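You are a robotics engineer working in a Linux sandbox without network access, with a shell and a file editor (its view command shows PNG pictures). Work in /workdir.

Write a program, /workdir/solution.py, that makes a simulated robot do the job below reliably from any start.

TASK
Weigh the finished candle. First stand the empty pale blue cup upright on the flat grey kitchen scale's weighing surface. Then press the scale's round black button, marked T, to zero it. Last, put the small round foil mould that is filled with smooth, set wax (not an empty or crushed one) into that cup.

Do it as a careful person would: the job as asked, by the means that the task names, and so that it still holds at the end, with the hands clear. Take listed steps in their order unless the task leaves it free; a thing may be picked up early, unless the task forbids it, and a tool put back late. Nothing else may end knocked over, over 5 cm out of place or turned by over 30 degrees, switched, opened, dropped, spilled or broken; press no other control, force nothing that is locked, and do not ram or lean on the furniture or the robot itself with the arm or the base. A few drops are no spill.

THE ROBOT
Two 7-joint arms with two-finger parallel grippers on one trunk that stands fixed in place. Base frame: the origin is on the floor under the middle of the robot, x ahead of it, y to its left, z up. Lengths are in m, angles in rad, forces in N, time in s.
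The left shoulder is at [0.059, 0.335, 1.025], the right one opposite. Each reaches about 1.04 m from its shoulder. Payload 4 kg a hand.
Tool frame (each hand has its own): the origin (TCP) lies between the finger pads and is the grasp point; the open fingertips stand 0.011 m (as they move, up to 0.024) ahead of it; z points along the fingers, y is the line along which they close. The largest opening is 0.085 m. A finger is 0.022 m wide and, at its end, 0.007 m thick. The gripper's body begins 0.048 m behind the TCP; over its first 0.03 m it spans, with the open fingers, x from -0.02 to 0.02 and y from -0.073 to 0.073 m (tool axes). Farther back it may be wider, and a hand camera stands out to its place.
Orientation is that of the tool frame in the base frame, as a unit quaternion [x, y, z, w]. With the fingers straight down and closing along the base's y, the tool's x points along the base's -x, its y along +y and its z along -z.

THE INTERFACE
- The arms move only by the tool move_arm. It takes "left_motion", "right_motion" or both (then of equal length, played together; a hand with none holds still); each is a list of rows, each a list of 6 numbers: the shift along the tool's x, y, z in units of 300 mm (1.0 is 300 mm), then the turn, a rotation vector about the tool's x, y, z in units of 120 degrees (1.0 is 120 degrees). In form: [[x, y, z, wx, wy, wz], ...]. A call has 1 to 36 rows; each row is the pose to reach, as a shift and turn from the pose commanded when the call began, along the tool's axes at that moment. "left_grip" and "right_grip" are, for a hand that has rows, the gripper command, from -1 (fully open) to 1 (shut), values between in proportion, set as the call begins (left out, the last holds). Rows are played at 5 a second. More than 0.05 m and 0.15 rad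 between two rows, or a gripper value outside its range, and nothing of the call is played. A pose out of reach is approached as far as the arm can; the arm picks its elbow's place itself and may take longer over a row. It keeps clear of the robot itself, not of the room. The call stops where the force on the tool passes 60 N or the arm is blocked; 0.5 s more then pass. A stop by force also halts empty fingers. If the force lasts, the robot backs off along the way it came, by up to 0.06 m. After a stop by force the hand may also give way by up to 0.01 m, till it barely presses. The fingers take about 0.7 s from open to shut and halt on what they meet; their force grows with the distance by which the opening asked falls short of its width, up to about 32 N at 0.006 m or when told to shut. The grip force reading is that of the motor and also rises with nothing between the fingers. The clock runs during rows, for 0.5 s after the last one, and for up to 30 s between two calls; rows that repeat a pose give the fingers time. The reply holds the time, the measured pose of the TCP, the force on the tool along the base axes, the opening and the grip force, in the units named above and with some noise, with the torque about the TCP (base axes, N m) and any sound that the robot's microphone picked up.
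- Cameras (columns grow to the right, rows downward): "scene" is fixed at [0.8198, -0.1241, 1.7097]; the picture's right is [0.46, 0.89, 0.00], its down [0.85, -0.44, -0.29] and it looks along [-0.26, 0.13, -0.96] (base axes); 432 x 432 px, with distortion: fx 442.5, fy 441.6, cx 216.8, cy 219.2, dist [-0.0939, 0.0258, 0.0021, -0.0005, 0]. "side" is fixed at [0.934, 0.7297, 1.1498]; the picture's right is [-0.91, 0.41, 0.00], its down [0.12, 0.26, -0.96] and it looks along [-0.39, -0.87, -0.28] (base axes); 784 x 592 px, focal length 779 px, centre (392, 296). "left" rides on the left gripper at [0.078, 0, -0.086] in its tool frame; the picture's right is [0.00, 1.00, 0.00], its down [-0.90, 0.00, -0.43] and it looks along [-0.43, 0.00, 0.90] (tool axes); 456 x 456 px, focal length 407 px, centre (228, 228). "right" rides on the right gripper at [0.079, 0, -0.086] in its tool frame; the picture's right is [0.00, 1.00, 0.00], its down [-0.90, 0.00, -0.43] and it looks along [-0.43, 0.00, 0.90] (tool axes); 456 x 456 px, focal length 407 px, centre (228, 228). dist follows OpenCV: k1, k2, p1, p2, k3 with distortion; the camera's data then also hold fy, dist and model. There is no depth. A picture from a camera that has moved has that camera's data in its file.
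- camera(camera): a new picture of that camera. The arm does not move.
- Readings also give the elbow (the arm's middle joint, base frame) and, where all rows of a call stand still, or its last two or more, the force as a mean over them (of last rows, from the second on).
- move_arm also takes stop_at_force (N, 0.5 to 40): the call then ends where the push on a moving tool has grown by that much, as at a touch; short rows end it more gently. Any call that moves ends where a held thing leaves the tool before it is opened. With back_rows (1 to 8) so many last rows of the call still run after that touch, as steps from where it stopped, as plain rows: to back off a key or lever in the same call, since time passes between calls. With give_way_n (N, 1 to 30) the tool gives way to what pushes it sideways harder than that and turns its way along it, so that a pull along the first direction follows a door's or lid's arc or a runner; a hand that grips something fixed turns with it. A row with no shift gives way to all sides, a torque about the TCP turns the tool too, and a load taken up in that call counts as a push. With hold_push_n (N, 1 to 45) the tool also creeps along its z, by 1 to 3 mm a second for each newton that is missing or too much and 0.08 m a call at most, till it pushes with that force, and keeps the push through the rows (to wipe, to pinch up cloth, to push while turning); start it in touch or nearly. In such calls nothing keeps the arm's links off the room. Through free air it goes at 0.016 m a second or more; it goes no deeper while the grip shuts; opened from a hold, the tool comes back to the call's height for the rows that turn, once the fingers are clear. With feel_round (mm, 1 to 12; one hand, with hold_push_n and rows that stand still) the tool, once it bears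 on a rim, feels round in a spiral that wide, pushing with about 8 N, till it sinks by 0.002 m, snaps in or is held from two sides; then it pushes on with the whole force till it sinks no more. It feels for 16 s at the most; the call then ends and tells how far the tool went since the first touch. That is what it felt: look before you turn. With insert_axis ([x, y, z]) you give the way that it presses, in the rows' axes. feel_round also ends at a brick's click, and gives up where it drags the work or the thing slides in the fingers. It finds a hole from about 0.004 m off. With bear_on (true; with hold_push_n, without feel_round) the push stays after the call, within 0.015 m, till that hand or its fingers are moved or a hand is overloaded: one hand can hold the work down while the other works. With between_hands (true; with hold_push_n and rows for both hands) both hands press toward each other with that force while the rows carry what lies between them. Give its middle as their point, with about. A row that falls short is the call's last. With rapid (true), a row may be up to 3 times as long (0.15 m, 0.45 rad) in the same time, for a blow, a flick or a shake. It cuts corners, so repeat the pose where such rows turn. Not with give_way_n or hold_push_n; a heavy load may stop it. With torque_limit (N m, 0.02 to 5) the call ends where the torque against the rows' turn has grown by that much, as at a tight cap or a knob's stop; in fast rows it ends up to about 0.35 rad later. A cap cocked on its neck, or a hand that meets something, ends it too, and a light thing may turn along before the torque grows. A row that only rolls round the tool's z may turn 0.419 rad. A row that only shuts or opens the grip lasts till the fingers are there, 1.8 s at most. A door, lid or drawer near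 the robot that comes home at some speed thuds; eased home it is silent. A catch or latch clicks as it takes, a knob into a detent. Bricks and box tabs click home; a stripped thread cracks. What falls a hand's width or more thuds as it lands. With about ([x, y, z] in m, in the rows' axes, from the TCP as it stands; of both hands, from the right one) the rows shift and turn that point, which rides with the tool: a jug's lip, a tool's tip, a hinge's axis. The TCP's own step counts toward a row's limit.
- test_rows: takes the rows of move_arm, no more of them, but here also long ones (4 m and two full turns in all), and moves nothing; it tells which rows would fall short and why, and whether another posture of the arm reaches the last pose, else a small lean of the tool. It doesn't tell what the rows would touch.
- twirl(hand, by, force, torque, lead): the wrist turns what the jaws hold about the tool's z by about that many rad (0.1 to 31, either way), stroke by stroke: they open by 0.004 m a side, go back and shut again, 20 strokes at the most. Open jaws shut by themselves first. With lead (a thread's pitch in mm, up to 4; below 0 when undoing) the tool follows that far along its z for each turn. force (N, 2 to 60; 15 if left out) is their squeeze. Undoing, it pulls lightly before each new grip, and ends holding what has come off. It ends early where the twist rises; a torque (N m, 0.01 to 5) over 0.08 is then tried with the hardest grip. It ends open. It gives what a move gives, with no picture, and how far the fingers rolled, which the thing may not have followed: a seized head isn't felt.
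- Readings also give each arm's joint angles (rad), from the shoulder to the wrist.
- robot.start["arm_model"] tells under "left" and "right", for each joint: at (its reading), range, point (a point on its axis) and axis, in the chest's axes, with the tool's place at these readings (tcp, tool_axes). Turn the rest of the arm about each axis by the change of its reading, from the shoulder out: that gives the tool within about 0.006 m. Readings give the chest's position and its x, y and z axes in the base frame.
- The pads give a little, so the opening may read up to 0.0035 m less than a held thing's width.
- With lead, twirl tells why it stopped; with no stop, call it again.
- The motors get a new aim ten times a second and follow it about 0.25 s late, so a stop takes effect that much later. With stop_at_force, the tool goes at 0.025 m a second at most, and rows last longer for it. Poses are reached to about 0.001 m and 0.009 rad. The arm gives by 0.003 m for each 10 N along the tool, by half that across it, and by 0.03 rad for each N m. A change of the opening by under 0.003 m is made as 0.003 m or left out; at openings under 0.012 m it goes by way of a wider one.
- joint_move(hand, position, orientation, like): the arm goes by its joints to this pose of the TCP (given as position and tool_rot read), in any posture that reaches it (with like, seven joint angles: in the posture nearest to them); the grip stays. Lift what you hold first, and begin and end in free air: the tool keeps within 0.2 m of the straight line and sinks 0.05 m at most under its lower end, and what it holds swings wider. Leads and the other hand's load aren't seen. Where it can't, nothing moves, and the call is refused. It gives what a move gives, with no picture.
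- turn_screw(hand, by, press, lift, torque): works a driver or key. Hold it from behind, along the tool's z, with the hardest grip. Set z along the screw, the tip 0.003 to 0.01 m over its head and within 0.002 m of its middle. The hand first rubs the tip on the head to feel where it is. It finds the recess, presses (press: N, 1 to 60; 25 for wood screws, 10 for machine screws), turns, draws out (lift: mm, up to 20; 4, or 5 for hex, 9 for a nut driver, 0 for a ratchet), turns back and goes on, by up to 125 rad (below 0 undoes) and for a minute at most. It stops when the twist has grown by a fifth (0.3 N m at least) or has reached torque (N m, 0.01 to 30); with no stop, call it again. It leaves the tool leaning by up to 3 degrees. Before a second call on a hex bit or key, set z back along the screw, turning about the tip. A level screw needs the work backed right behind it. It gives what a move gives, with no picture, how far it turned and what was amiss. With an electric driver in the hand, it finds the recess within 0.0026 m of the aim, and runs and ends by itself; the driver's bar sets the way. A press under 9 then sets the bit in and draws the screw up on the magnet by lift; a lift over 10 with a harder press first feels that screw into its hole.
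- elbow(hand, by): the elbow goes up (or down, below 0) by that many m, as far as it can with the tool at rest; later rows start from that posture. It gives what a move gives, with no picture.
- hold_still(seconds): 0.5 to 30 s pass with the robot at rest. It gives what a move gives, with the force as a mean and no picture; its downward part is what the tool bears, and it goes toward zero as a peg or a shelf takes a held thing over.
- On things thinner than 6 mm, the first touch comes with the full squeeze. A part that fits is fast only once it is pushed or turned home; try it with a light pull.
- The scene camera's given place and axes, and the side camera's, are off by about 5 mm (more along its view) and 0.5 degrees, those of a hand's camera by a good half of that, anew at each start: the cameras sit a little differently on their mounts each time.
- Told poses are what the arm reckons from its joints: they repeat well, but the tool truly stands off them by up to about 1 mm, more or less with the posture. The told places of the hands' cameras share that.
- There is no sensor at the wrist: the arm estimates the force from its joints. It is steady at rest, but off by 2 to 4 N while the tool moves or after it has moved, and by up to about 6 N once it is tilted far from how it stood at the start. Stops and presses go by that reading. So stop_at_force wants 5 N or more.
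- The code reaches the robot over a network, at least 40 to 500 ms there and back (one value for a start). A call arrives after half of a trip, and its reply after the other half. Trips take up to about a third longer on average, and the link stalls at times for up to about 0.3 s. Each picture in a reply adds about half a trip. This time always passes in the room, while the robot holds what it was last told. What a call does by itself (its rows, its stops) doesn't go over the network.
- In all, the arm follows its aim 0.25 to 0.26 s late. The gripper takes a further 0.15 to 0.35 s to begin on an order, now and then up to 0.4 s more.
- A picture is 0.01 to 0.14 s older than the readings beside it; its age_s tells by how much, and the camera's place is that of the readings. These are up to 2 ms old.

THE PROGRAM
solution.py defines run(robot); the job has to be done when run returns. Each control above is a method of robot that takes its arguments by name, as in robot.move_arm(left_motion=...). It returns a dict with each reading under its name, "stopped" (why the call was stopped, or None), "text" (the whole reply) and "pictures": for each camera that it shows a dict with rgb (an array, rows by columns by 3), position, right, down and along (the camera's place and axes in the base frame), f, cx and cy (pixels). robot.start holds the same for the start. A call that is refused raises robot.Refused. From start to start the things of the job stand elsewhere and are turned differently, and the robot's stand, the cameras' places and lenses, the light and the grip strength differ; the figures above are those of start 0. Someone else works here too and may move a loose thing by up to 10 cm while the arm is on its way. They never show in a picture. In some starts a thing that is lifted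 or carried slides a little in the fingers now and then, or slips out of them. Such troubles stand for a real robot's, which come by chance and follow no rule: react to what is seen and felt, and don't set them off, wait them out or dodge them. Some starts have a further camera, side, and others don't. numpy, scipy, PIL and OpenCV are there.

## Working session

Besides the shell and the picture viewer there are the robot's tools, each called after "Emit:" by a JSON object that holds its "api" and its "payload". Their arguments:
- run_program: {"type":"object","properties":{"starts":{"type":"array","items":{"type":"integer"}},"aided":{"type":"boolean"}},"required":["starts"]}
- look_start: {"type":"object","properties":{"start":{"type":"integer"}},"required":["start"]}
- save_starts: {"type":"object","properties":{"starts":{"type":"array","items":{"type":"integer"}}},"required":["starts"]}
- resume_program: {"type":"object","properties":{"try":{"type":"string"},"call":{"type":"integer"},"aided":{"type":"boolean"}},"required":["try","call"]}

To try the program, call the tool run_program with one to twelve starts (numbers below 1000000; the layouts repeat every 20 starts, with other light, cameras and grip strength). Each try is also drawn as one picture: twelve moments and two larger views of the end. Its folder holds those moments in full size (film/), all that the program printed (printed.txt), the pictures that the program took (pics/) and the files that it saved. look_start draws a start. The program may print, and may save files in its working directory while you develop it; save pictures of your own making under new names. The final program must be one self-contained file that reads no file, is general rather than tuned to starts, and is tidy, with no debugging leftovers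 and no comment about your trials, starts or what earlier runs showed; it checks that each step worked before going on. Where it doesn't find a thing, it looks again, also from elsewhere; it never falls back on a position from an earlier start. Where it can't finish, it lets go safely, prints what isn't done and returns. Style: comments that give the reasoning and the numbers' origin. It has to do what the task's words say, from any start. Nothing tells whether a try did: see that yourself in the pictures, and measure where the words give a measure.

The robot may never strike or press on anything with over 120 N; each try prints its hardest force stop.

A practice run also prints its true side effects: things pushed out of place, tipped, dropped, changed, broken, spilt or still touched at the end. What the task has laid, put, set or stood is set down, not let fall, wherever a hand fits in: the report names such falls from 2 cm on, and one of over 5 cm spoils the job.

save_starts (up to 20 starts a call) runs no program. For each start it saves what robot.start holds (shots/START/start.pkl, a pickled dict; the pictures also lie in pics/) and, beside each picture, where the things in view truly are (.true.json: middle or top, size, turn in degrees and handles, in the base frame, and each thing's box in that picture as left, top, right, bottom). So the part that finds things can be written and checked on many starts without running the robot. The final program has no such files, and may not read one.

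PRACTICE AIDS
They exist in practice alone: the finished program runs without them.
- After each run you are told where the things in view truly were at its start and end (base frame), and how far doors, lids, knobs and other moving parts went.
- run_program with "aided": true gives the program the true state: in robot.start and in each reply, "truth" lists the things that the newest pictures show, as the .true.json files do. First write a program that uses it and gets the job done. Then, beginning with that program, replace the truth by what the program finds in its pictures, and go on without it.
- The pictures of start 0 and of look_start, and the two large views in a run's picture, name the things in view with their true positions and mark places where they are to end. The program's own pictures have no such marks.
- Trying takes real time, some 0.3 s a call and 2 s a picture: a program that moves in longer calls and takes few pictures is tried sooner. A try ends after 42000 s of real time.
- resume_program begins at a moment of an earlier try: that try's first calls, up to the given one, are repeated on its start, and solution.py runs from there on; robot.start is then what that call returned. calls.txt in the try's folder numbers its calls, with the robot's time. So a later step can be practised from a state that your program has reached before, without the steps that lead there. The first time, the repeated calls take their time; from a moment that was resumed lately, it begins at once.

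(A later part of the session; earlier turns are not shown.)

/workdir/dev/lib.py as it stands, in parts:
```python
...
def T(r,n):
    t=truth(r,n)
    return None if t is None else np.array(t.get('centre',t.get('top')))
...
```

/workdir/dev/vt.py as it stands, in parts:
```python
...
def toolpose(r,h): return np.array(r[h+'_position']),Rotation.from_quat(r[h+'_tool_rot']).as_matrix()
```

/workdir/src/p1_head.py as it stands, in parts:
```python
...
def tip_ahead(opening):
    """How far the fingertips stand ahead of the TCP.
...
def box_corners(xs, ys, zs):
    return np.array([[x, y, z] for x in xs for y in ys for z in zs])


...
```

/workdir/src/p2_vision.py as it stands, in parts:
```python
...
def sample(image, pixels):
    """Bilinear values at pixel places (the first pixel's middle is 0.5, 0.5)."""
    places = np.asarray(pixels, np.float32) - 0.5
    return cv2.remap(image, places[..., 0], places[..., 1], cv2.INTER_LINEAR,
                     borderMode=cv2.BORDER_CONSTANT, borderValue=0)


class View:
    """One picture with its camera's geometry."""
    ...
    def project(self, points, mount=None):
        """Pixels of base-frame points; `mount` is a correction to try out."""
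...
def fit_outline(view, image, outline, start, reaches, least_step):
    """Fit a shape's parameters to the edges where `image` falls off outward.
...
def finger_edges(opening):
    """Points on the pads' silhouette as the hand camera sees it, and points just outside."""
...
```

```bash
cd /workdir; cat src/p2_vision.py
```

```text
# ======================================================================
# Seeing
# ======================================================================

def log_colours(rgb):
    """Redness and blueness as log ratios, which shade and exposure don't change."""
    r, g, b = np.moveaxis(np.log(rgb + 4.0), -1, 0)
    return r - g, b - (r + g) / 2


def sample(image, pixels):
    """Bilinear values at pixel places (the first pixel's middle is 0.5, 0.5)."""
    places = np.asarray(pixels, np.float32) - 0.5
    return cv2.remap(image, places[..., 0], places[..., 1], cv2.INTER_LINEAR,
                     borderMode=cv2.BORDER_CONSTANT, borderValue=0)


class View:
    """One picture with its camera's geometry."""

    def __init__(self, picture, neutral=0.02):
        self.rgb = picture["rgb"].astype(np.float32)
        self.origin = np.array(picture["position"], float)
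        self.axes = np.column_stack([picture[k] for k in ("right", "down", "along")])
        self.focal = np.array([picture["f"], picture.get("fy", picture["f"])])
        self.middle = np.array([picture["cx"], picture["cy"]])
        self.distortion = picture.get("dist")
        self.usable = np.zeros(self.rgb.shape[:2], np.float32)
        self.usable[2:-2, 2:-2] = 1
        self.grey = self.rgb.mean(axis=2)
        self.redness, blueness = log_colours(cv2.GaussianBlur(self.rgb, (0, 0), 1.0))
        # The pink table is the white balance: grey things are 0.10 bluer than it.
        # After that, pink reads -0.10, the scale and foil 0, cup and wax 0.12 to 0.16.
        table = (self.redness > 0.25) & (blueness > -0.22) & (self.grey > 70)
        self.neutral = float(np.median(blueness[table])) + 0.10 if table.mean() > 0.03 else neutral
        self.blueness = blueness - self.neutral

    def project(self, points, mount=None):
        """Pixels of base-frame points; `mount` is a correction to try out."""
        origin, axes = (self.origin, self.axes) if mount is None else self.remounted(mount)
        seen = (np.asarray(points) - origin) @ axes
        depth = np.maximum(seen[..., 2], 1e-3)
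        x, y = seen[..., 0] / depth, seen[..., 1] / depth
        if self.distortion is not None:
            k1, k2, p1, p2, k3 = self.distortion
            r2 = np.minimum(x * x + y * y, 1.5)  # the polynomial folds back far outside
            gain = 1 + r2 * (k1 + r2 * (k2 + r2 * k3))
            x, y = (x * gain + 2 * p1 * x * y + p2 * (r2 + 2 * x * x),
                    y * gain + p1 * (r2 + 2 * y * y) + 2 * p2 * x * y)
        return np.stack([x, y], -1) * self.focal + self.middle

    def remounted(self, mount):
        """The camera shifted along its own axes by mount[:3] and rolled by mount[3]."""
        roll = Rotation.from_rotvec([0, 0, mount[3]]).as_matrix()
        return self.origin + self.axes @ mount[:3], self.axes @ roll

    def hide(self, points):
        """Leave out the part of the picture that this convex body covers."""
        hull = cv2.convexHull(np.clip(self.project(points), -5000, 5000).astype(np.int32))
        cv2.fillConvexPoly(self.usable, hull, 0)
        cv2.polylines(self.usable, [hull], True, 0, 3)

    def plan(self, centre, half, step):
        """Points of a level square round `centre`, and their pixels."""
        ticks = np.arange(-half, half + step / 2, step)
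        x, y = np.meshgrid(ticks, ticks)
        points = centre + np.stack([x, y, np.zeros_like(x)], -1)
        return points, self.project(points)

    def at_height(self, point, height):
        """Where the line of sight through `point` has this height."""
        return self.origin + (point - self.origin) * (height - self.origin[2]) / (point[2] - self.origin[2])


def fit_outline(view, image, outline, start, reaches, least_step):
    """Fit a shape's parameters to the edges where `image` falls off outward.

    `outline(parameters)` gives pixels on the shape and pixels just outside them.
    Each pass looks for the edge within its reach (pixels) of the outline, then
    solves robustly. Returns the parameters and the share of the outline that
    has an edge on it, or None if too little of it shows.
    """
    parameters = np.array(start, float)
    for reach in reaches:
        pixels, outside = outline(parameters)
        normals = outside - pixels
        normals /= np.linalg.norm(normals, axis=1, keepdims=True)
        ticks = np.arange(-reach - 1.5, reach + 1.51, 0.25)
        rays = pixels[:, None] + ticks[:, None] * normals[:, None]
        along = 1.2 * normals[:, None, ::-1] * [1, -1]
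        profiles = sum(sample(image, rays + k * along) for k in (-1, 0, 1)) / 3
        profiles = cv2.GaussianBlur(profiles, (9, 1), 2)
        fall = profiles[:, :-12] - profiles[:, 12:]  # over 3 pixels: lenses blur that much
        fall[sample(view.usable, rays[:, 6:-6]) < 0.99] = 0
        found = fall.max(axis=1) > least_step
        if found.sum() < 0.25 * len(found):
            return None
        edges = pixels + ticks[6:-6][fall.argmax(axis=1), None] * normals

        def misfit(values):
            return ((outline(values)[0] - edges) * normals).sum(axis=1)[found]

        parameters = least_squares(misfit, parameters, loss="cauchy", f_scale=max(0.7, reach / 5),
                                   x_scale=0.001, max_nfev=30).x
    return parameters, float((np.abs(misfit(parameters)) < max(1.2, reaches[-1] / 2)).sum() / len(found))


def finger_edges(opening):
    """Points on the pads' silhouette as the hand camera sees it, and points just outside."""
    inner, tip, half = opening / 2, tip_ahead(opening) + TIP_TRIM, PAD_HALF_WIDTH
    lines = (((half, inner + 0.001, tip), (half, inner + 0.006, tip), (0, 0, 1)),            # end
             ((0.008, inner, tip), (-0.006, inner, tip), (0, -1, 0)),                        # inner tip
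             ((-half, inner, tip - 0.005), (-half, inner, tip - 0.024), (0, -1, 0)))         # far side
    points, outward = [], []
    for side in (-1, 1):
        for first, last, normal in lines:
            points.append(np.linspace(first, last, 10) * [1, side, 1])
            outward.append(np.tile(np.multiply(normal, [1, side, 1]), (10, 1)))
    return np.vstack(points), np.vstack(points) + 0.001 * np.vstack(outward)

TIP_TRIM=0.0

def measure_mount(view, tcp, rotation, opening):
    """The hand camera's error on its mount, from where the dark fingertips show.

    The told place is about 3 mm off, while cup and fingers have 2 mm of play.
    A small tilt is taken up as a shift, which is exact at the fingers' distance.
    """
    points, outside = (tcp + p @ rotation.T for p in finger_edges(opening))
    normals = view.project(outside) - view.project(points)
    normals *= 2 / np.linalg.norm(normals, axis=1, keepdims=True)
    # Coarse search over three times the expected error, then a fit.
    across, deep = np.arange(-0.009, 0.0091, 0.0006), np.arange(-0.012, 0.0121, 0.002)
    shifts = box_corners(across, across, deep)
    pixels = view.project(points - (shifts @ view.axes.T)[:, None])
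    contrast = sample(view.grey, pixels + normals) - sample(view.grey, pixels - normals)
    best = shifts[np.tanh(contrast / 25).sum(axis=1).argmax()]
    fit = fit_outline(view, -view.grey, lambda m: (view.project(points, m), view.project(outside, m)),
                      [*best, 0], (4, 2), 12)
    return fit[0] if fit and fit[1] > 0.75 else None


def find_discs(view, likeness, centre, half, radius, least):
    """Level discs of this radius near `centre`, best first, as (score, place).

    `likeness` is an image from 0 to 1; a disc is like inside and unlike round it.
    """
    step = radius / 8
    points, pixels = view.plan(centre, half + 1.4 * radius, step)
    usable = sample(view.usable, pixels) > 0.99
    like = sample(likeness, pixels)
    score, count = np.zeros_like(like), np.zeros_like(like)
    headings = unit(np.arange(24) * math.pi / 12)[:, 1::-1]
    for heading in headings:
        inner, outer = (tuple(-np.rint(heading * k * radius / step).astype(int)) for k in (0.78, 1.28))
        both = np.roll(usable, inner, (0, 1)) & np.roll(usable, outer, (0, 1))
        score += both * np.roll(like, inner, (0, 1)) * (1 - np.roll(like, outer, (0, 1)))
        count += both
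    # Up to 40 % of a disc may be hidden without costing it anything.
    score = cv2.GaussianBlur(score / np.maximum(count, 0.6 * len(headings)), (0, 0), 0.8)
    score[np.abs(points - centre).max(axis=2) > half] = 0
    peaks = (score == cv2.dilate(score, np.ones((9, 9), np.uint8))) & (score > least)
    return sorted(zip(score[peaks], points[peaks]), key=lambda peak: -peak[0])[:6]


def fit_circle(view, image, centre, radius, least_step, reach, free_height=False):
    """The level circle's middle that fits the edges within `reach` (m) of it."""
    spokes = unit(np.arange(72) * math.pi / 36)

    def middle(values):
        return values if free_height else np.append(values, centre[2])

    def outline(values):
        return tuple(view.project(middle(values) + r * spokes) for r in (radius, radius + 0.001))

    pixels_per_m = view.focal[0] / np.linalg.norm(centre - view.origin)
    last = max(2.5, reach * pixels_per_m / 3)
    fit = fit_outline(view, image, outline, centre if free_height else centre[:2],
                      (max(last, reach * pixels_per_m), 1.5 * last, last), least_step)
    return fit and (middle(fit[0]), fit[1])


def pale_blue(view):
    return np.clip((view.blueness - 0.025) / 0.055, 0, 1)


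def blue_edges(view):
    """Falls off from cup or wax to the pink table and to the grey scale alike."""
    return view.rgb[..., 2] - 0.75 * view.rgb[..., 0]


def roughness(view, centre, radius):
    """Fine contrast within a disc: crumpled foil glitters, set wax doesn't."""
    points, pixels = view.plan(centre, radius, 0.0005)
    light = np.log(sample(view.grey, pixels) + 10)
    inside = (np.linalg.norm(points - centre, axis=2) < radius) & (sample(view.usable, pixels) > 0.99)
    detail = light - cv2.GaussianBlur(light, (0, 0), 3)
    return float(detail[inside].std()) if inside.sum() > 50 else math.nan


def see_cup(view, near, half):
    """The middle of the upright cup's rim, within `half` of `near` and about as high.

    The rim's known width gives its height, which also tells it from other discs.
    """
    for _, rough in find_discs(view, pale_blue(view), near, half, CUP_R, 0.4):
        fit = fit_circle(view, blue_edges(view), rough, CUP_R, 5, 0.008, free_height=True)
        if fit and fit[1] > 0.4 and abs(fit[0][2] - near[2]) < 0.03:
            return fit[0]
    return None


def see_mould(view, near, half):
    """The middle of the wax's top, within `half` of `near` and at its height."""
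    for _, rough in find_discs(view, pale_blue(view), near, half, WAX_R, 0.5):
        fit = fit_circle(view, view.blueness, rough, WAX_R, 0.03, 0.005)
        if fit and fit[1] > 0.4 and roughness(view, fit[0], 0.65 * WAX_R) < 0.06:
            return fit[0]
    return None


def spot_scale(view, near, half):
    """The scale, roughly and either way round: a slab of its size amid the pink."""
    step = 0.003
    points, pixels = view.plan(near, half, step)
    slab = ((sample(view.redness, pixels) < 0.17) & (sample(view.usable, pixels) > 0.99)).astype(np.uint8)
    slab = cv2.morphologyEx(slab, cv2.MORPH_CLOSE, np.ones((3, 3), np.uint8))
    # Rolling a 0.10 m disc round inside it drops the cup and other neighbours.
    slab = cv2.morphologyEx(slab, cv2.MORPH_OPEN, cv2.getStructuringElement(cv2.MORPH_ELLIPSE, (33, 33)))
    found = []
    for contour in cv2.findContours(slab, cv2.RETR_EXTERNAL, cv2.CHAIN_APPROX_NONE)[0]:
        (column, row), sides, angle = cv2.minAreaRect(contour)
        sizes = (np.sort(sides)[::-1] + 1) * step / (2 * SCALE_HALF)
        filled = cv2.contourArea(contour) / max(sides[0] * sides[1], 1)
        if filled > 0.85 and abs(sizes[0] / sizes[1] - 1) < 0.1 and abs(sizes.mean() - 1) < 0.2:
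            centre = points[0, 0] + [column * step, row * step, 0]
            # It looks larger by as much as it is nearer than assumed.
            centre = view.origin + (centre - view.origin) / sizes.mean()
            yaw = math.radians(angle + (90 if sides[0] < sides[1] else 0))
            found.append((np.abs(sizes - 1).sum(), Scale(centre, yaw)))
    return min(found, key=lambda f: f[0])[1] if found else None


def see_button(view, near):
    """The middle of the black button's top, within a few mm of `near`."""
    _, pixels = view.plan(near, 0.018, 0.002)
    around = max(float(np.median(sample(view.grey, pixels))), 1.0)
    dark = np.clip((0.85 - view.grey / around) / 0.25, 0, 1)
    for _, rough in find_discs(view, dark, near, 0.008, BUTTON_R, 0.45):
        fit = fit_circle(view, -view.grey, rough, BUTTON_R, 8, 0.002)
        if fit and fit[1] > 0.5:
            return fit[0]
    return None


def see_scale(view, near):
    """The scale's top from its four sides; the button tells which end is which."""
    rough = spot_scale(view, near, 0.3)
    if rough is None:
        return None
    ticks, ones = np.linspace(-0.7, 0.7, 20), np.ones(20)  # short of the round corners
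    sides = np.vstack([np.column_stack(pair) for pair in
                       ((ones, ticks), (-ones, ticks), (ticks, ones), (ticks, -ones))])

    def outline(values):
        scale = Scale(values[:3], values[3])
        return tuple(view.project(scale.point(sides * SCALE_HALF + grow * np.trunc(sides)))
                     for grow in (0, 0.001))

    fit = fit_outline(view, -view.redness, outline, [*rough.centre, rough.yaw], (10, 4, 2.5), 0.06)
    if fit is None or fit[1] < 0.6:
        return None
    for turn in (0, math.pi):
        scale = Scale(fit[0][:3], fit[0][3] + turn)
        if see_button(view, scale.point(BUTTON_AT) + BUTTON_H * UP) is not None:
            return scale
    return None
```

```bash
cd /workdir; for f in dev/lib.py dev/vt.py dev/t_cal.py dev/fz.py dev/col.py dev/t_scene.py dev/sheet.py dev/e4.py; do echo "#### $f"; cat $f; done
```

```text
#### dev/lib.py
import numpy as np, pickle, math
from scipy.spatial.transform import Rotation as Rot
UP=np.array([0,0,1.])
def toolR(heading, lean, flip=True):
    """fingers down, leaning by lean toward heading; camera on far side if flip"""
    d=np.array([math.cos(heading),math.sin(heading),0])
    z=-UP*math.cos(lean)+d*math.sin(lean)
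    x=d*math.cos(lean)+UP*math.sin(lean)
    if not flip: x=-x
    return np.column_stack([x,np.cross(z,x),z])
class Bot:
    def __init__(s,robot):
        s.r=robot; s.last=robot.start; s.log=[]; s.keep(robot.start,'start')
    def keep(s,r,tag):
        s.last=r; s.log.append((tag,r)); return r
    def pose(s,h):
        return np.array(s.last[h+'_position']),Rot.from_quat(s.last[h+'_tool_rot']).as_matrix()
    def rows(s,h,p,R,step=0.035,turn=0.12,rv=None):
        p0,R0=s.pose(h)
        d=R0.T@(np.array(p)-p0); w=Rot.from_matrix(R0.T@R).as_rotvec() if rv is None else rv
        n=max(1,int(math.ceil(max(np.linalg.norm(d)/step,np.linalg.norm(w)/turn))))
        return [list(map(float,np.r_[d*k/n/0.3,w*k/n/(2*np.pi/3)])) for k in range(1,n+1)]
    def go(s,h,p,R=None,grip=None,step=0.035,tag='',**kw):
        if R is None: R=s.pose(h)[1]
        while True:
            rows=s.rows(h,p,R,step)
            a={h+'_motion':rows[:36]}
            if grip is not None: a[h+'_grip']=grip
            r=s.keep(s.r.move_arm(**a,**kw),tag)
            if len(rows)<=36 or r['stopped']: break
        print(tag,h,'->',np.round(p,4),'got',r[h+'_position'],'F',r[h+'_ft_force'],'open',r[h+'_opening'],r[h+'_finger_force'],'stop',r['stopped'],'t',r['clock'],list(r.get('pictures',{})))
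        return r
    def roll(s,h,ang):
        n=int(math.ceil(abs(ang)/0.3))
        return s.keep(s.r.move_arm(**{h+'_motion':[[0,0,0,0,0,ang*k/n/(2*np.pi/3)] for k in range(1,n+1)]}),'roll')
    def grip(s,h,w,tag='grip'):
        r=s.keep(s.r.move_arm(**{h+'_motion':[[0]*6]*3,h+'_grip':float(np.clip(1-2*w/0.085,-1,1))}),tag)
        print(tag,w,'open',r[h+'_opening'],r[h+'_finger_force'],r[h+'_ft_force'],r['stopped'])
        return r
    def cam(s,c,tag=''):
        r=s.r.camera(camera=c); s.log.append((tag,r)); return r
    def save(s):
        pickle.dump(s.log,open('log.pkl','wb'))
def truth(r,name):
    t=r['truth']
    if isinstance(t,dict): t=t['things']
    for x in t:
        if x['name']==name: return x
SH={'left':np.array([0.06,0.335,1.025]),'right':np.array([0.06,-0.335,1.025])}
def hd(h,p): return math.atan2(p[1]-SH[h][1],p[0]-SH[h][0])
def lean_for(h,p,reach=0.72):
    for l in np.arange(0,0.8,0.01):
        if np.linalg.norm(np.array(p)-0.3095*toolR(hd(h,p),l)[:,2]-SH[h])<reach: return l
    return 0.8
def tip(w): return 0.011-0.044+math.sqrt(0.0575**2-(0.037-(0.0851-w)/2)**2)
def T(r,n):
    t=truth(r,n)
    return None if t is None else np.array(t.get('centre',t.get('top')))
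def show(r,*ns):
    for n in ns:
        t=truth(r,n); print('   ',n,t and (t.get('centre'),t.get('tilt'),t.get('foot_top_z'),t.get('now')))
CUP='weighing cup';MO='wax-filled foil mould';PAN='kitchen scale pan';BT='kitchen scale tare button'
#### dev/vt.py
import sys,pickle,json,time,numpy as np,cv2
sys.path.insert(0,'dev')
exec(open('src/p1_head.py').read()+open('src/p2_vision.py').read())
from col import truths
def toolpose(r,h): return np.array(r[h+'_position']),Rotation.from_quat(r[h+'_tool_rot']).as_matrix()
#### dev/t_cal.py
exec(open('dev/vt.py').read())
M=[];t0=time.time()
for s in range(60):
    d=pickle.load(open(f'shots/{s}/start.pkl','rb'))
    for h in ('left','right'):
        v=View(d['pictures'][h]); p,R=toolpose(d,h)
        m=measure_mount(v,p,R,d[h+'_opening'])
        if m is None: print(s,h,'none'); continue
        M.append(np.r_[m,R.T@(v.origin-p)-CAMERA_AT])
M=np.array(M)*1000; print(len(M),time.time()-t0); print(M.mean(0).round(2),M.std(0).round(2),np.abs(M).max(0).round(1)); print(np.corrcoef(M.T).round(2))
#### dev/fz.py
import pickle,numpy as np,cv2
from scipy.spatial.transform import Rotation as Rot
def pics(run,cam='left'):
    log=pickle.load(open(f'runs/{run}/log.pkl','rb')); last=None; out=[]
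    for t,r in log:
        if 'left_position' in r: last=r
        if cam in r.get('pictures',{}): out.append((r['pictures'][cam],last,r.get('truth')))
    return out
if __name__=='__main__':
  rows=[]
  for run,i in (('002_start0',3),('005_start6',1)):
    pic,last,_=pics(run)[i]
    p=np.array(last['left_position']);R=Rot.from_quat(last['left_tool_rot']).as_matrix()
    print(R.T@(pic['position']-p),R.T@pic['right'],R.T@pic['down'],R.T@pic['along'])
    im=(255*(pic['rgb'][:,:,::-1]/255.)**0.6).astype('uint8'); S=6
    big=cv2.resize(im,None,fx=S,fy=S,interpolation=cv2.INTER_CUBIC)
    def pr(q):
        d=p+R@np.array(q)-pic['position']; return (int(S*(pic['f']*(d@pic['right'])/(d@pic['along'])+pic['cx'])),int(S*(pic['f']*(d@pic['down'])/(d@pic['along'])+pic['cy'])))
    w=last['left_opening']/2
    for s in (-1,1):
        for y in (w,w+0.0075):
            c=[pr([x,s*y,z]) for x,z in ((0.011,0.011),(-0.011,0.011),(-0.011,-0.0265),(0.011,-0.0265))]
            cv2.polylines(big,[np.array(c)],True,(0,255,0),1)
    rows.append(np.hstack([big[270*S:380*S,:125*S],big[270*S:380*S,-125*S:]]))
  cv2.imwrite('dev/z.png',np.vstack(rows))
#### dev/col.py
import pickle,json,numpy as np,cv2
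def proj(pic,P):
    d=np.atleast_2d(P)-pic['position']; z=d@pic['along']; x=d@pic['right']/z; y=d@pic['down']/z
    if 'dist' in pic:
        k1,k2,p1,p2,k3=pic['dist']; r=x*x+y*y; s=1+k1*r+k2*r*r+k3*r**3
        x,y=x*s+2*p1*x*y+p2*(r+2*x*x),y*s+p1*(r+2*y*y)+2*p2*x*y
    return np.c_[pic['f']*x+pic['cx'],pic.get('fy',pic['f'])*y+pic['cy']]
def truths(s):
    th={}
    for c in ('scene','left','right','side'):
        try: L=json.load(open(f'shots/{s}/pics/000_{c}.true.json'))['things']
        except FileNotFoundError: continue
        for t in L: th.setdefault(t['name'],t)
    return th
if __name__=='__main__':
  res={}
  for s in range(60):
    d=pickle.load(open(f'shots/{s}/start.pkl','rb')); th=truths(s)
    if 'side' not in d['pictures']: print('no side',s)
    if s>=20:
        t0=truths(s%20)
        if any(np.abs(np.array(t0[k]['centre'])-th[k]['centre']).max()>0.002 for k in ('weighing cup','wax-filled foil mould')): print('differs',s)
    for c in ('scene','left','right'):
        pic=d['pictures'][c]; im=cv2.blur(pic['rgb'].astype('f4'),(5,5))
        pan=np.array(th['kitchen scale pan']['top'])
        pts={'scale':pan,'pink':pan+[-0.03,-0.115,-0.018] if c=='right' else pan+[-0.12,0.2,-0.018],'cup':np.array(th['weighing cup']['centre'])+[0,0,0.03],'wax':np.array(th['wax-filled foil mould']['centre'])+[0,0,0.005],'foil':pan+[-0.104,0.445,-0.01]}
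        vis={t['name'] for t in json.load(open(f'shots/{s}/pics/000_{c}.true.json'))['things'] if 'box' in t}
        for k,p in pts.items():
            u,v=proj(pic,p)[0].astype(int)
            if not(3<u<im.shape[1]-3 and 3<v<im.shape[0]-3) or im[v,u].mean()<60: continue
            r,g,b=np.log(im[v,u]); res.setdefault((k,c),[]).append([r-g,b-g,b-(r+g)/2,im[v,u].mean()])
  for k,v in sorted(res.items()):
    v=np.array(v); print(k,len(v),*[np.round(np.percentile(v[:,i],[2,10,50,90,98]),2 if i<3 else 0) for i in range(4)])
#### dev/t_scene.py
exec(open('dev/vt.py').read())
for s in range(60):
    d=pickle.load(open(f'shots/{s}/start.pkl','rb')); th=truths(s); t0=time.time()
    v=View(d['pictures']['scene'])
    sc=spot_scale(v,np.array([0.65,0,0.778]),0.7)
    pan=np.array(th['kitchen scale pan']['top'])
    out=f'{s} '
    out+='scale None' if sc is None else f'scale {np.round((sc.centre-pan+[0.018,0,0])*1000)} {np.degrees(sc.yaw):.0f}'
    for n,r,z in (('weighing cup',CUP_R,0.824),('wax-filled foil mould',WAX_R,0.776)):
        L=find_discs(v,pale_blue(v),np.array([0.65,0,z]),0.6,r,0.4)
        c=np.array(th[n]['centre'])
        out+='  | '+' '.join(f'{a:.2f}'+('*%d'%(1000*level_distance(p,c)) if level_distance(p,c)<0.03 else '') for a,p in L[:4])
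    print(out,'  %.1fs'%(time.time()-t0))
#### dev/sheet.py
import sys,cv2,numpy as np,glob,os
def sheet(files,out,cols=4,size=456):
    ims=[]
    for f in files:
        im=cv2.imread(f) if isinstance(f,str) else f
        s=size/max(im.shape[:2]); im=cv2.resize(im,None,fx=s,fy=s,interpolation=cv2.INTER_AREA if s<1 else cv2.INTER_CUBIC)
        c=np.zeros((size,size,3),np.uint8); c[:im.shape[0],:im.shape[1]]=im[:size,:size]
        if isinstance(f,str): cv2.putText(c,os.path.basename(f)[:-4],(3,14),0,0.5,(0,255,255),1)
        ims.append(c)
    while len(ims)%cols: ims.append(ims[0]*0)
    cv2.imwrite(out,np.vstack([np.hstack(ims[i:i+cols]) for i in range(0,len(ims),cols)]))
if __name__=='__main__':
    sheet(sys.argv[3:],'dev/z.png',int(sys.argv[1]),int(sys.argv[2]))
#### dev/e4.py
def run(robot):
    b=Bot(robot); h='left'
    s=robot.start
    cup,m,pan,bt=T(s,CUP),T(s,MO),T(s,PAN),T(s,BT)
    b.go('right',[0.35,-0.45,1.1],tag='park')
    b.roll('left',-np.pi)
    def look(c='left'):
        r=b.cam(c); show(r,CUP,MO); return r
    def steady(n):
        p=T(b.cam('left'),n)
        while True:
            q=T(robot.hold_still(seconds=0.5),n)
            if np.linalg.norm(p-q)<0.001: return q
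            p=q
    l=lean_for(h,pan+[0,0,0.06]); print('lean',l)
    while True:
        R=toolR(hd(h,cup),l); g=cup+[0,0,0.03]+R[:,2]*0.010
        b.go(h,g-R[:,2]*0.045,R,tag='cup'); c=steady(CUP)
        if np.linalg.norm(c-cup)<0.002: break
        cup=c
    b.go(h,g,R,tag='cup',step=0.01); look()
    for w in (0.080,0.077): b.grip(h,w)
    look()
    b.go(h,g+[0,0,0.035],R,tag='lift',step=0.01); look(); b.cam('side')
    R=toolR(hd(h,pan),l); g=pan+[0,0,0.06]+R[:,2]*0.010
    b.go(h,g+[0,0,0.017],R,tag='carry',step=0.02); look()
    r=b.go(h,g+[0,0,-0.006],R,tag='down',step=0.002,stop_at_force=5); look()
    b.grip(h,0.085); look()
    b.go(h,g-R[:,2]*0.06,R,tag='off',step=0.015); look()
    R=toolR(hd(h,pan),0.45)
    b.go(h,pan+[-0.018,0,0]-R[:,2]*0.25,R,tag='scale'); look(); b.cam('scene')
    lb=lean_for(h,bt+[0,0,0.03]); R=toolR(hd(h,bt),lb); print('lean',lb)
    g=bt+[0,0,0.002]-R@[-0.011 if lb>0.05 else 0,0,tip(0)]
    b.go(h,g-R[:,2]*0.12,R,tag='button'); look()
    b.grip(h,0.0)
    b.go(h,g+[0,0,0.006],R,tag='button'); look()
    for dz in (0.002,0.0,-0.001,-0.002,-0.003,-0.004,-0.005,-0.006):
        r=b.go(h,g+[0,0,dz],R,tag='press'); show(r,BT); print(r.get('heard'))
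        if r[h+'_ft_force'][2]>15: break
    r=b.go(h,g-R[:,2]*0.12,R,tag='button'); print(r.get('heard'))
    b.grip(h,0.085); look()
    # mould
    while True:
        R=toolR(hd(h,m),l); g=m+[0,0,0.001]-R[:,2]*tip(0.039)
        b.go(h,g-R[:,2]*0.12,R,tag='mould'); 
        b.go(h,g-R[:,2]*0.04,R,tag='mould'); c=steady(MO)
        if np.linalg.norm(c-m)<0.002: break
        m=c
    b.grip(h,0.06)
    b.go(h,g,R,tag='mould',step=0.005); look()
    for w in (0.036,0.040,0.036,0.041,0.036,0.042,0.042,0.036,0.043,0.036,0.044,0.036,0.046,0.036): b.grip(h,w)
    look()
    b.go(h,g+[0,0,0.035],R,tag='lift',step=0.01); look(); 
    b.go(h,g+[0,0,0.09],R,tag='lift',step=0.02)
    cup=T(b.cam('scene'),CUP)
    R=toolR(hd(h,cup),l)
    g=cup+[0,0,0.03-0.018]-R[:,2]*0.011
    b.go(h,g-R[:,2]*0.05,R,tag='over',step=0.02); look()
    b.go(h,g-R[:,2]*0.02,R,tag='over',step=0.01); look()
    b.go(h,g,R,tag='in',step=0.004,stop_at_force=5); look(); b.cam('side')
    for w in (0.042,0.044,0.047):
        r=b.grip(h,w); print(r.get('heard')); r=look()
        if T(r,MO)[2]<cup[2]-0.015: break
    b.grip(h,0.03); look()
    b.go(h,g-R[:,2]*0.08,R,tag='out',step=0.01); look()
    R=toolR(hd(h,pan),0.45)
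    b.go(h,pan+[-0.018,0,0]-R[:,2]*0.25,R,tag='scale',grip=-1); look(); b.cam('scene')
    b.save()
```

```bash
cd /workdir; cat > dev/t_f.py <<'EOF'
exec(open('dev/vt.py').read())
rows=[]
for s,h in ((0,'left'),(3,'right'),(7,'left'),(11,'right')):
    d=pickle.load(open(f'shots/{s}/start.pkl','rb'))
    v=View(d['pictures'][h]); p,R=toolpose(d,h)
    im=(255*(d['pictures'][h]['rgb'][:,:,::-1]/255.)**0.6).astype('uint8'); S=5
    big=cv2.resize(im,None,fx=S,fy=S,interpolation=cv2.INTER_CUBIC)
    pts,_=finger_edges(d[h+'_opening'])
    for u in v.project(p+pts@R.T): cv2.circle(big,tuple((u*S).astype(int)),2,(0,255,0),-1)
    rows.append(np.hstack([big[270*S:400*S,:130*S],big[270*S:400*S,-130*S:]]))
    print(v.focal,v.middle,R.T@(v.origin-p))
cv2.imwrite('dev/z.png',np.vstack([np.hstack(rows[:1]),np.hstack(rows[1:2])]))
cv2.imwrite('dev/z2.png',np.vstack([np.hstack(rows[2:3]),np.hstack(rows[3:4])]))
EOF
python dev/t_f.py
```

```text
[407.2 407.2] [228. 228.] [ 0.07702545 -0.0007491  -0.08735193]
[407.2 407.2] [228. 228.] [ 0.0777  0.0001 -0.0862]
[407.2 407.2] [228. 228.] [ 0.07570122 -0.0006244  -0.08789878]
[407.2 407.2] [228. 228.] [ 0.07787449  0.00044443 -0.08664443]
```

View /workdir/dev/z.png

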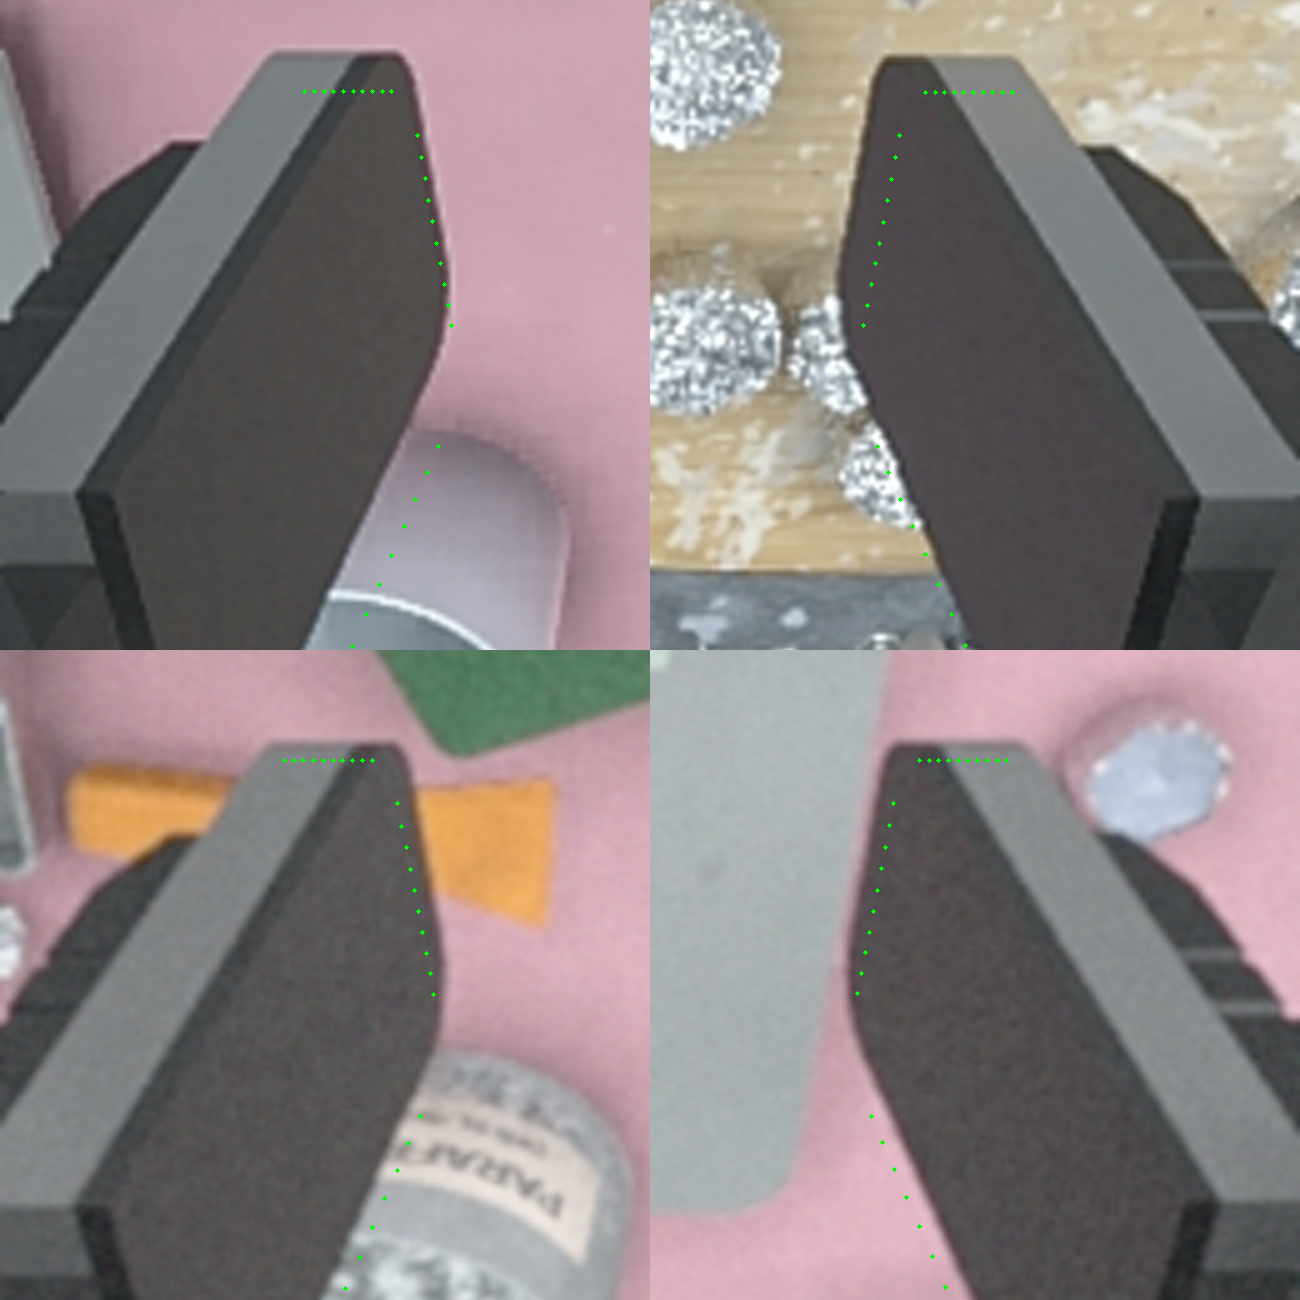

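```bash
cd /workdir; cat > dev/t_cal2.py <<'EOF'
exec(open('dev/vt.py').read())
P=dict(dz=0.,dy=0.,yA=0.0012,yC=0.0075,zB=0.0375,rD=0.001,xF=0.011,half=0.011)
def edges(opening,P):
    inner,tip,half=opening/2+P['dy'],tip_ahead(opening)+P['dz'],P['half']
    lines=(((half,inner+P['yA'],tip-0.005),(half,inner+P['yA'],tip-0.035),(0,1,0)),
           ((half,inner+0.002,tip-P['zB']),(half,inner+0.0055,tip-P['zB']),(0,0,1)),
           ((half,inner+P['yC'],tip-0.014),(half,inner+P['yC'],tip-0.030),(0,-1,0)),
           ((half-P['rD'],inner+0.001,tip-P['rD']),(half-P['rD'],inner+0.006,tip-P['rD']),(0,0,1)),
           ((0.006,inner,tip),(-0.006,inner,tip),(0,-1,0)),
           ((-P['xF'],inner,tip-0.007),(-P['xF'],inner,tip-0.03),(0,-1,0)))
    pts=[];out=[]
    for side in (-1,1):
        for a,b,n in lines:
            pts.append(np.linspace(a,b,10)*[1,side,1]); out.append(np.tile(np.multiply(n,[1,side,1]),(10,1)))
    return np.vstack(pts),np.vstack(pts)+0.001*np.vstack(out)
def find_edges(view,image,pixels,normals,reach):
    ticks = np.arange(-reach - 1.5, reach + 1.51, 0.25)
    rays = pixels[:, None] + ticks[:, None] * normals[:, None]
    along = 1.2 * normals[:, None, ::-1] * [1, -1]
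    profiles = sum(sample(image, rays + k * along) for k in (-1, 0, 1)) / 3
    profiles = cv2.GaussianBlur(profiles, (9, 1), 2)
    fall = profiles[:, :-12] - profiles[:, 12:]
    fall[sample(view.usable, rays[:, 6:-6]) < 0.99] = 0
    return ticks[6:-6][fall.argmax(axis=1)],fall.max(axis=1)
def mm(view,tcp,rotation,opening,P):
    points, outside = (tcp + p @ rotation.T for p in edges(opening,P))
    normals = view.project(outside) - view.project(points)
    normals *= 2 / np.linalg.norm(normals, axis=1, keepdims=True)
    across, deep = np.arange(-0.009, 0.0091, 0.0006), np.arange(-0.012, 0.0121, 0.0015)
    shifts = box_corners(across, across, deep)
    pixels = view.project(points - (shifts @ view.axes.T)[:, None])
    contrast = sample(view.grey, pixels + normals) - sample(view.grey, pixels - normals)
    best = shifts[np.tanh(contrast / 25).sum(axis=1).argmax()]
    fit = fit_outline(view, -view.grey, lambda m: (view.project(points, m), view.project(outside, m)),[*best, 0], (4, 2.5), 12)
    px=view.project(points,fit[0]); 
    off,st=find_edges(view,-view.grey,px,normals/2,4)
    return fit,off,st,px+off[:,None]*normals/2,normals/2
if __name__=='__main__':
  M=[];O=[];S=[];D=[]
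  for s in range(60):
    d=pickle.load(open(f'shots/{s}/start.pkl','rb'))
    for h in ('left','right'):
        v=View(d['pictures'][h]); p,R=toolpose(d,h)
        fit,off,st,e,n=mm(v,p,R,d[h+'_opening'],P)
        M.append(np.r_[fit[0]*1000,fit[1]]); O.append(np.where(st>12,off,np.nan)); S.append(st)
        D.append((s,h,v.origin,v.axes,v.focal,v.middle,p,R,d[h+'_opening'],fit[0],e,n,st))
  pickle.dump(D,open('dev/cal.pkl','wb'))
  M=np.array(M);O=np.array(O).reshape(-1,2,6,10);S=np.array(S).reshape(-1,2,6,10)
  np.set_printoptions(linewidth=200,suppress=True)
  print(M.mean(0).round(2),M.std(0).round(2),M.min(0).round(2),M.max(0).round(2))
  print(np.nanmedian(O,axis=(0,1)).round(2)); print(np.nanstd(O,axis=(0,1)).round(2)); print(np.median(S,axis=(0,1)).round(0))
EOF
python dev/t_cal2.py
```

```text
[ 0.35  0.37  0.82 -0.62  0.55] [1.93 2.51 3.85 4.29 0.09] [ -3.75  -5.78  -7.35 -14.24   0.31] [ 4.63  7.29 10.28 10.74  0.79]
[[ 1.    1.    1.25  1.25  1.25  1.25  1.25  1.25  1.38  1.5 ]
 [ 1.88  2.5   2.5   2.38  1.75  1.5   1.25  1.25  1.    1.  ]
 [ 3.25  3.5   3.5   3.5   3.5   3.5   3.5   3.5   3.5   3.5 ]
 [-0.75 -0.75 -0.5  -0.25 -0.25 -0.25 -0.25 -0.25 -0.25 -0.25]
 [ 0.75  0.75  0.75  0.75  0.75  0.75  0.75  0.75  0.75  0.75]
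 [-0.25 -0.25 -0.25 -0.25 -0.25 -0.25 -0.25 -0.25 -0.25 -0.25]]
[[0.86 0.88 0.91 0.94 0.98 1.01 1.03 1.07 1.12 1.12]
 [1.63 1.64 1.64 1.63 1.64 1.62 1.77 1.67 1.67 1.6 ]
 [0.89 0.88 0.89 0.88 0.89 0.9  0.89 0.9  0.89 0.91]
 [1.19 1.11 1.04 1.1  1.27 1.23 1.17 1.16 1.15 1.22]
 [0.84 0.81 0.8  0.81 0.8  0.79 0.8  0.8  0.8  0.79]
 [0.67 0.72 0.78 0.75 0.79 0.83 0.87 0.91 1.12 0.99]]
[[ 49.  49.  50.  50.  50.  49.  49.  49.  47.  45.]
 [ 16.  18.  18.  12.   0.   0.   0.   0.   0.   0.]
 [ 48.  47.  47.  46.  42.  45.  40.  41.  38.  24.]
 [ 95.  93.  82.  66.  59.  60.  61.  61.  60.  60.]
 [102. 100. 101. 103. 105. 106. 108. 108. 108. 108.]
 [106. 103. 102. 100. 100.  99.  96.  94.  97.  97.]]
```

```bash
cd /workdir; cat > dev/t_cal3.py <<'EOF'
import sys
src=open('dev/t_cal2.py').read().split("if __name__")[0]; exec(src)
np.set_printoptions(linewidth=200,suppress=True)
P.update(yC=0.0066,yA=0.0013)
data=[]
for s in range(60):
    d=pickle.load(open(f'shots/{s}/start.pkl','rb'))
    for h in ('left','right'): data.append((View(d['pictures'][h]),*toolpose(d,h),d[h+'_opening']))
keys=['dz','dy','yA','yC','zB','rD','xF']
for it in range(3):
    rows=[];M=[];O=[]
    H=np.zeros((len(keys),)*2); g=np.zeros(len(keys))
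    for v,p,R,w in data:
        fit,off,st,e,n=mm(v,p,R,w,P); M.append(np.r_[fit[0]*1000,fit[1]]); O.append(np.where(st>12,off,np.nan))
        ok=(st>15)&(np.abs(off)<3)
        def res(m,Q):
            o=v.origin+v.axes@m[:3]; A=v.axes@Rotation.from_rotvec(m[3:]).as_matrix()
            q=(p+edges(w,Q)[0]@R.T-o)@A; px=q[:,:2]/q[:,2:]*v.focal+v.middle
            return np.r_[((px-e)*n).sum(1)[ok]/0.8,m[:3]/0.0025,m[3:]/0.005]
        sol=least_squares(lambda m:res(m,P),np.r_[fit[0][:3],0,0,fit[0][3]],x_scale=0.001)
        r=sol.fun; J=sol.jac
        G=np.column_stack([(res(sol.x,{**P,k:P[k]+1e-5})-r)/1e-5 for k in keys])
        G=G-J@np.linalg.lstsq(J,G,rcond=None)[0]
        H+=G.T@G; g+=G.T@r; rows.append(sol.x*1000)
    dlt=-np.linalg.solve(H,g)
    M=np.array(M);O=np.array(O).reshape(-1,2,6,10); rows=np.array(rows)
    print(M.mean(0).round(2),M.std(0).round(2),M.min(0).round(2)); print('6dof',rows.mean(0).round(2),rows.std(0).round(2))
    print(np.nanmedian(O,axis=(0,1,3)).round(2),np.nanstd(O,axis=(0,1,3)).round(2))
    for k,x in zip(keys,dlt): P[k]+=x
    print({k:round(P[k]*1000,2) for k in keys},np.sqrt(np.diag(np.linalg.inv(H))).round(5)*1000)
EOF
python dev/t_cal3.py
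```

```text
[ 0.34  0.44  1.07 -0.53  0.71] [1.91 2.49 3.88 3.55 0.1 ] [ -3.78  -5.43  -7.36 -13.91   0.44]
6dof [ 0.39  1.01  0.81  6.93 -0.36 -0.27] [1.89 2.61 3.83 7.24 3.32 3.89]
[ 0.5   2.25  0.25 -0.5   1.25  0.  ] [0.74 1.72 0.85 1.14 0.79 0.71]
{'dz': np.float64(-0.69), 'dy': np.float64(-0.16), 'yA': np.float64(1.77), 'yC': np.float64(6.89), 'zB': np.float64(36.76), 'rD': np.float64(0.93), 'xF': np.float64(9.02)} [0.27 0.03 0.01 0.01 0.22 0.15 0.05]
[ 0.35  0.49  0.14 -0.49  0.69] [1.87 2.48 3.63 4.19 0.09] [ -3.55  -5.44  -7.6  -25.65   0.51]
6dof [ 0.4  -0.2   0.14 -5.88 -0.46 -0.55] [1.88 2.48 3.79 7.   4.64 4.93]
[ 0.25  0.5  -0.25 -0.25  0.25  2.25] [0.84 1.16 0.96 1.06 0.43 0.75]
{'dz': np.float64(-0.91), 'dy': np.float64(-0.19), 'yA': np.float64(1.91), 'yC': np.float64(7.05), 'zB': np.float64(35.85), 'rD': np.float64(0.48), 'xF': np.float64(12.08)} [0.26 0.03 0.01 0.01 0.21 0.14 0.05]Traceback (most recent call last):
  File "/workdir/dev/t_cal3.py", line 14, in <module>
    fit,off,st,e,n=mm(v,p,R,w,P); M.append(np.r_[fit[0]*1000,fit[1]]); O.append(np.where(st>12,off,np.nan))
                   ~~^^^^^^^^^^^
  File "<string>", line 35, in mm
TypeError: 'NoneType' object is not subscriptable
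```

```bash
cd /workdir; sed -i "s/^P.update.*/P.update(yC=0.0069,yA=0.0017,zB=0.0368,dy=-0.0002,dz=-0.0003)/; s/^keys=.*/keys=['dz','dy','yA','yC','zB','rD','xF']/; s/sol=least_squares(lambda m:res(m,P),np.r_\[fit\[0\]\[:3\],0,0,fit\[0\]\[3\]\],x_scale=0.001)/sol=least_squares(lambda m:res(m,P),np.r_[fit[0][:3],0,0,fit[0][3]],x_scale=0.001,jac='3-point')/; s/P\[k\]+=x/P[k]+=0.5*x/; s/range(3)/range(5)/" dev/t_cal3.py; python dev/t_cal3.py
```

```text
[ 0.35  0.47  0.75 -0.41  0.79] [1.88 2.5  3.67 3.22 0.1 ] [-3.5  -5.44 -7.02 -9.96  0.5 ]
6dof [ 0.41  1.72  0.43 12.56 -0.46 -0.35] [1.88 2.39 3.64 3.38 3.38 4.2 ]
[ 0.    0.25  0.25 -0.5   0.25 -1.  ] [0.8  1.18 0.9  1.08 0.46 0.86]
{'dz': np.float64(-0.59), 'dy': np.float64(-0.18), 'yA': np.float64(1.77), 'yC': np.float64(6.94), 'zB': np.float64(36.33), 'rD': np.float64(0.73), 'xF': np.float64(9.85)} [0.26 0.03 0.01 0.01 0.21 0.14 0.05]
[ 0.34  0.29  0.62 -0.56  0.79] [1.85 2.5  3.65 3.25 0.12] [ -3.53  -5.49  -7.5  -11.49   0.49]
6dof [ 0.39  0.3   0.43  1.47 -0.38 -0.56] [1.82 2.41 3.72 5.3  3.52 4.59]
[ 0.25  0.5   0.   -0.75  0.75  0.75] [0.84 1.16 0.94 1.06 0.52 0.73]
{'dz': np.float64(-0.88), 'dy': np.float64(-0.24), 'yA': np.float64(1.92), 'yC': np.float64(7.08), 'zB': np.float64(35.98), 'rD': np.float64(0.57), 'xF': np.float64(9.76)} [0.26 0.03 0.01 0.01 0.2  0.14 0.05]
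[ 0.36  0.19  0.54 -0.24  0.78] [1.87 2.49 3.68 3.01 0.12] [-3.53 -5.53 -7.51 -7.85  0.53]
6dof [ 0.43  0.41  0.33  3.24 -0.61 -0.39] [1.85 2.44 3.67 4.78 3.25 4.17]
[ 0.25  0.5  -0.25 -0.5   1.    0.5 ] [0.8  1.02 0.91 1.06 0.5  0.71]
{'dz': np.float64(-1.04), 'dy': np.float64(-0.31), 'yA': np.float64(2.1), 'yC': np.float64(7.25), 'zB': np.float64(35.79), 'rD': np.float64(0.52), 'xF': np.float64(9.31)} [0.26 0.03 0.01 0.01 0.2  0.14 0.05]
[ 0.35  0.13  0.28 -0.38  0.81] [1.85 2.49 3.61 3.   0.11] [ -3.54  -5.55  -7.63 -10.8    0.49]
6dof [ 0.41 -0.04  0.21 -0.82 -0.53 -0.46] [1.85 2.43 3.68 4.76 3.32 4.37]
[ 0.25  0.25 -0.25 -0.5   0.5   0.75] [0.8  1.05 0.88 0.98 0.47 0.7 ]
{'dz': np.float64(-1.09), 'dy': np.float64(-0.34), 'yA': np.float64(2.23), 'yC': np.float64(7.39), 'zB': np.float64(35.67), 'rD': np.float64(0.47), 'xF': np.float64(9.32)} [0.26 0.03 0.01 0.01 0.21 0.14 0.05]
[ 0.36  0.05  0.2  -0.22  0.84] [1.86 2.5  3.62 2.96 0.1 ] [-3.54 -5.6  -7.65 -7.43  0.58]
6dof [ 0.44  0.05  0.09  0.86 -0.74 -0.36] [1.87 2.4  3.65 4.11 2.92 4.12]
[ 0.    0.25 -0.25 -0.5   0.5   0.25] [0.75 0.91 0.86 0.95 0.42 0.67]
{'dz': np.float64(-1.11), 'dy': np.float64(-0.36), 'yA': np.float64(2.34), 'yC': np.float64(7.5), 'zB': np.float64(35.56), 'rD': np.float64(0.41), 'xF': np.float64(9.17)} [0.26 0.03 0.01 0.01 0.21 0.14 0.05]
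```

```bash
cd /workdir; cat > dev/t_cal4.py <<'EOF'
src=open('dev/t_cal2.py').read().split("if __name__")[0]; exec(src)
np.set_printoptions(linewidth=200,suppress=True)
P.update(dz=-0.0011,dy=-0.00036,yA=0.00234,yC=0.0075,zB=0.03556,rD=0.0004,xF=0.0092)
O=[];rows=[]
for s in range(60):
    d=pickle.load(open(f'shots/{s}/start.pkl','rb'))
    for h in ('left','right'):
        v=View(d['pictures'][h]); p,R=toolpose(d,h)
        fit,off,st,e,n=mm(v,p,R,d[h+'_opening'],P); O.append(np.where(st>12,off,np.nan))
        if s<6: print(s,h,fit[0].round(4),np.nanmedian(O[-1].reshape(2,6,10),axis=2).ravel())
        if (s,h) in ((0,'left'),(3,'right')):
            im=(255*(d['pictures'][h]['rgb'][:,:,::-1]/255.)**0.6).astype('uint8'); S=5
            big=cv2.resize(im,None,fx=S,fy=S,interpolation=cv2.INTER_CUBIC)
            for u in v.project(p+edges(d[h+'_opening'],P)[0]@R.T,fit[0]): cv2.circle(big,tuple((u*S).astype(int)),2,(0,255,0),-1)
            for u in e: cv2.circle(big,tuple((u*S).astype(int)),2,(0,0,255),-1)
            rows.append(np.hstack([big[270*S:420*S,:130*S],big[270*S:420*S,-130*S:]]))
O=np.array(O).reshape(-1,2,6,10)
print(np.nanmedian(O,axis=(0,3))); print(np.nanstd(np.nanmedian(O,axis=3),axis=0).round(2))
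cv2.imwrite('dev/z.png',np.vstack(rows))
EOF
python dev/t_cal4.py 2>&1 | grep -v Warn
```

```text
  if s<6: print(s,h,fit[0].round(4),np.nanmedian(O[-1].reshape(2,6,10),axis=2).ravel())
  print(np.nanmedian(O,axis=(0,3))); print(np.nanstd(np.nanmedian(O,axis=3),axis=0).round(2))
0 left [ 0.0009  0.003  -0.0021 -0.0025] [ 0.875  1.75  -1.     0.5    0.5    0.125  1.     1.75  -1.25   0.5   -0.25  -0.125]
0 right [-0.0017  0.0072  0.009  -0.0017] [-0.25   nan -0.25 -0.5   0.5   0.25 -1.     nan  0.5  -1.25  0.75  1.25]
1 left [-0.0008  0.0018 -0.0021  0.0046] [ 0.25   0.75  -0.5   -0.25   0.25   0.     0.25   1.    -0.5    0.25   0.25  -0.125]
1 right [ 0.0025  0.0037 -0.0021 -0.0004] [ 0.25     nan -0.75   0.5    0.75   0.25  -0.625 -0.25   0.375 -0.25   0.25   0.375]
2 left [ 0.0014 -0.0001  0.0048 -0.0039] [-1.       nan  0.75  -1.     0.875  1.    -0.5    0.25   0.5   -1.     0.5    0.75 ]
2 right [-0.0029 -0.0006 -0.0003 -0.0056] [-0.75  -0.5    0.75  -1.875  0.25   0.5   -0.75     nan  0.75  -1.     0.75   0.75 ]
3 left [ 0.0031 -0.0036 -0.0003  0.0002] [ 0.5      nan -0.5    0.25   0.75   0.125  0.     0.25   0.     3.875  0.     0.5  ]
3 right [ 0.      0.0024 -0.0017  0.0008] [-1.25 -1.25  1.   -1.5   0.5   1.   -1.   -0.75  0.75 -1.5   0.75  0.75]
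4 left [ 0.0024  0.     -0.0029  0.0012] [ 0.75   0.75  -1.     0.375  0.25   0.     0.75   1.    -1.     0.75   0.125 -0.375]
4 right [ 0.001  -0.0006  0.0019 -0.0005] [-0.625    nan  0.25  -1.125  0.75   0.625 -0.25  -0.25   0.25  -1.     0.5    0.375]
5 left [-0.0036  0.0025 -0.0047 -0.0071] [ 0.75   1.25  -0.5    0.5    0.125 -0.25  -0.25  -0.75   0.5   -0.75   1.     1.125]
5 right [ 0.0003 -0.0007 -0.002  -0.0036] [ 0.875  1.25  -0.875  0.     0.5   -0.375  0.125 -0.25   0.     1.75   0.5    0.5  ]
[[ 0.25  0.25 -0.25 -0.25  0.5   0.25]
 [ 0.    0.25  0.   -0.5   0.25  0.25]]
[[0.69 0.93 0.73 0.76 0.29 0.47]
 [0.75 0.89 0.8  0.86 0.31 0.57]]
```

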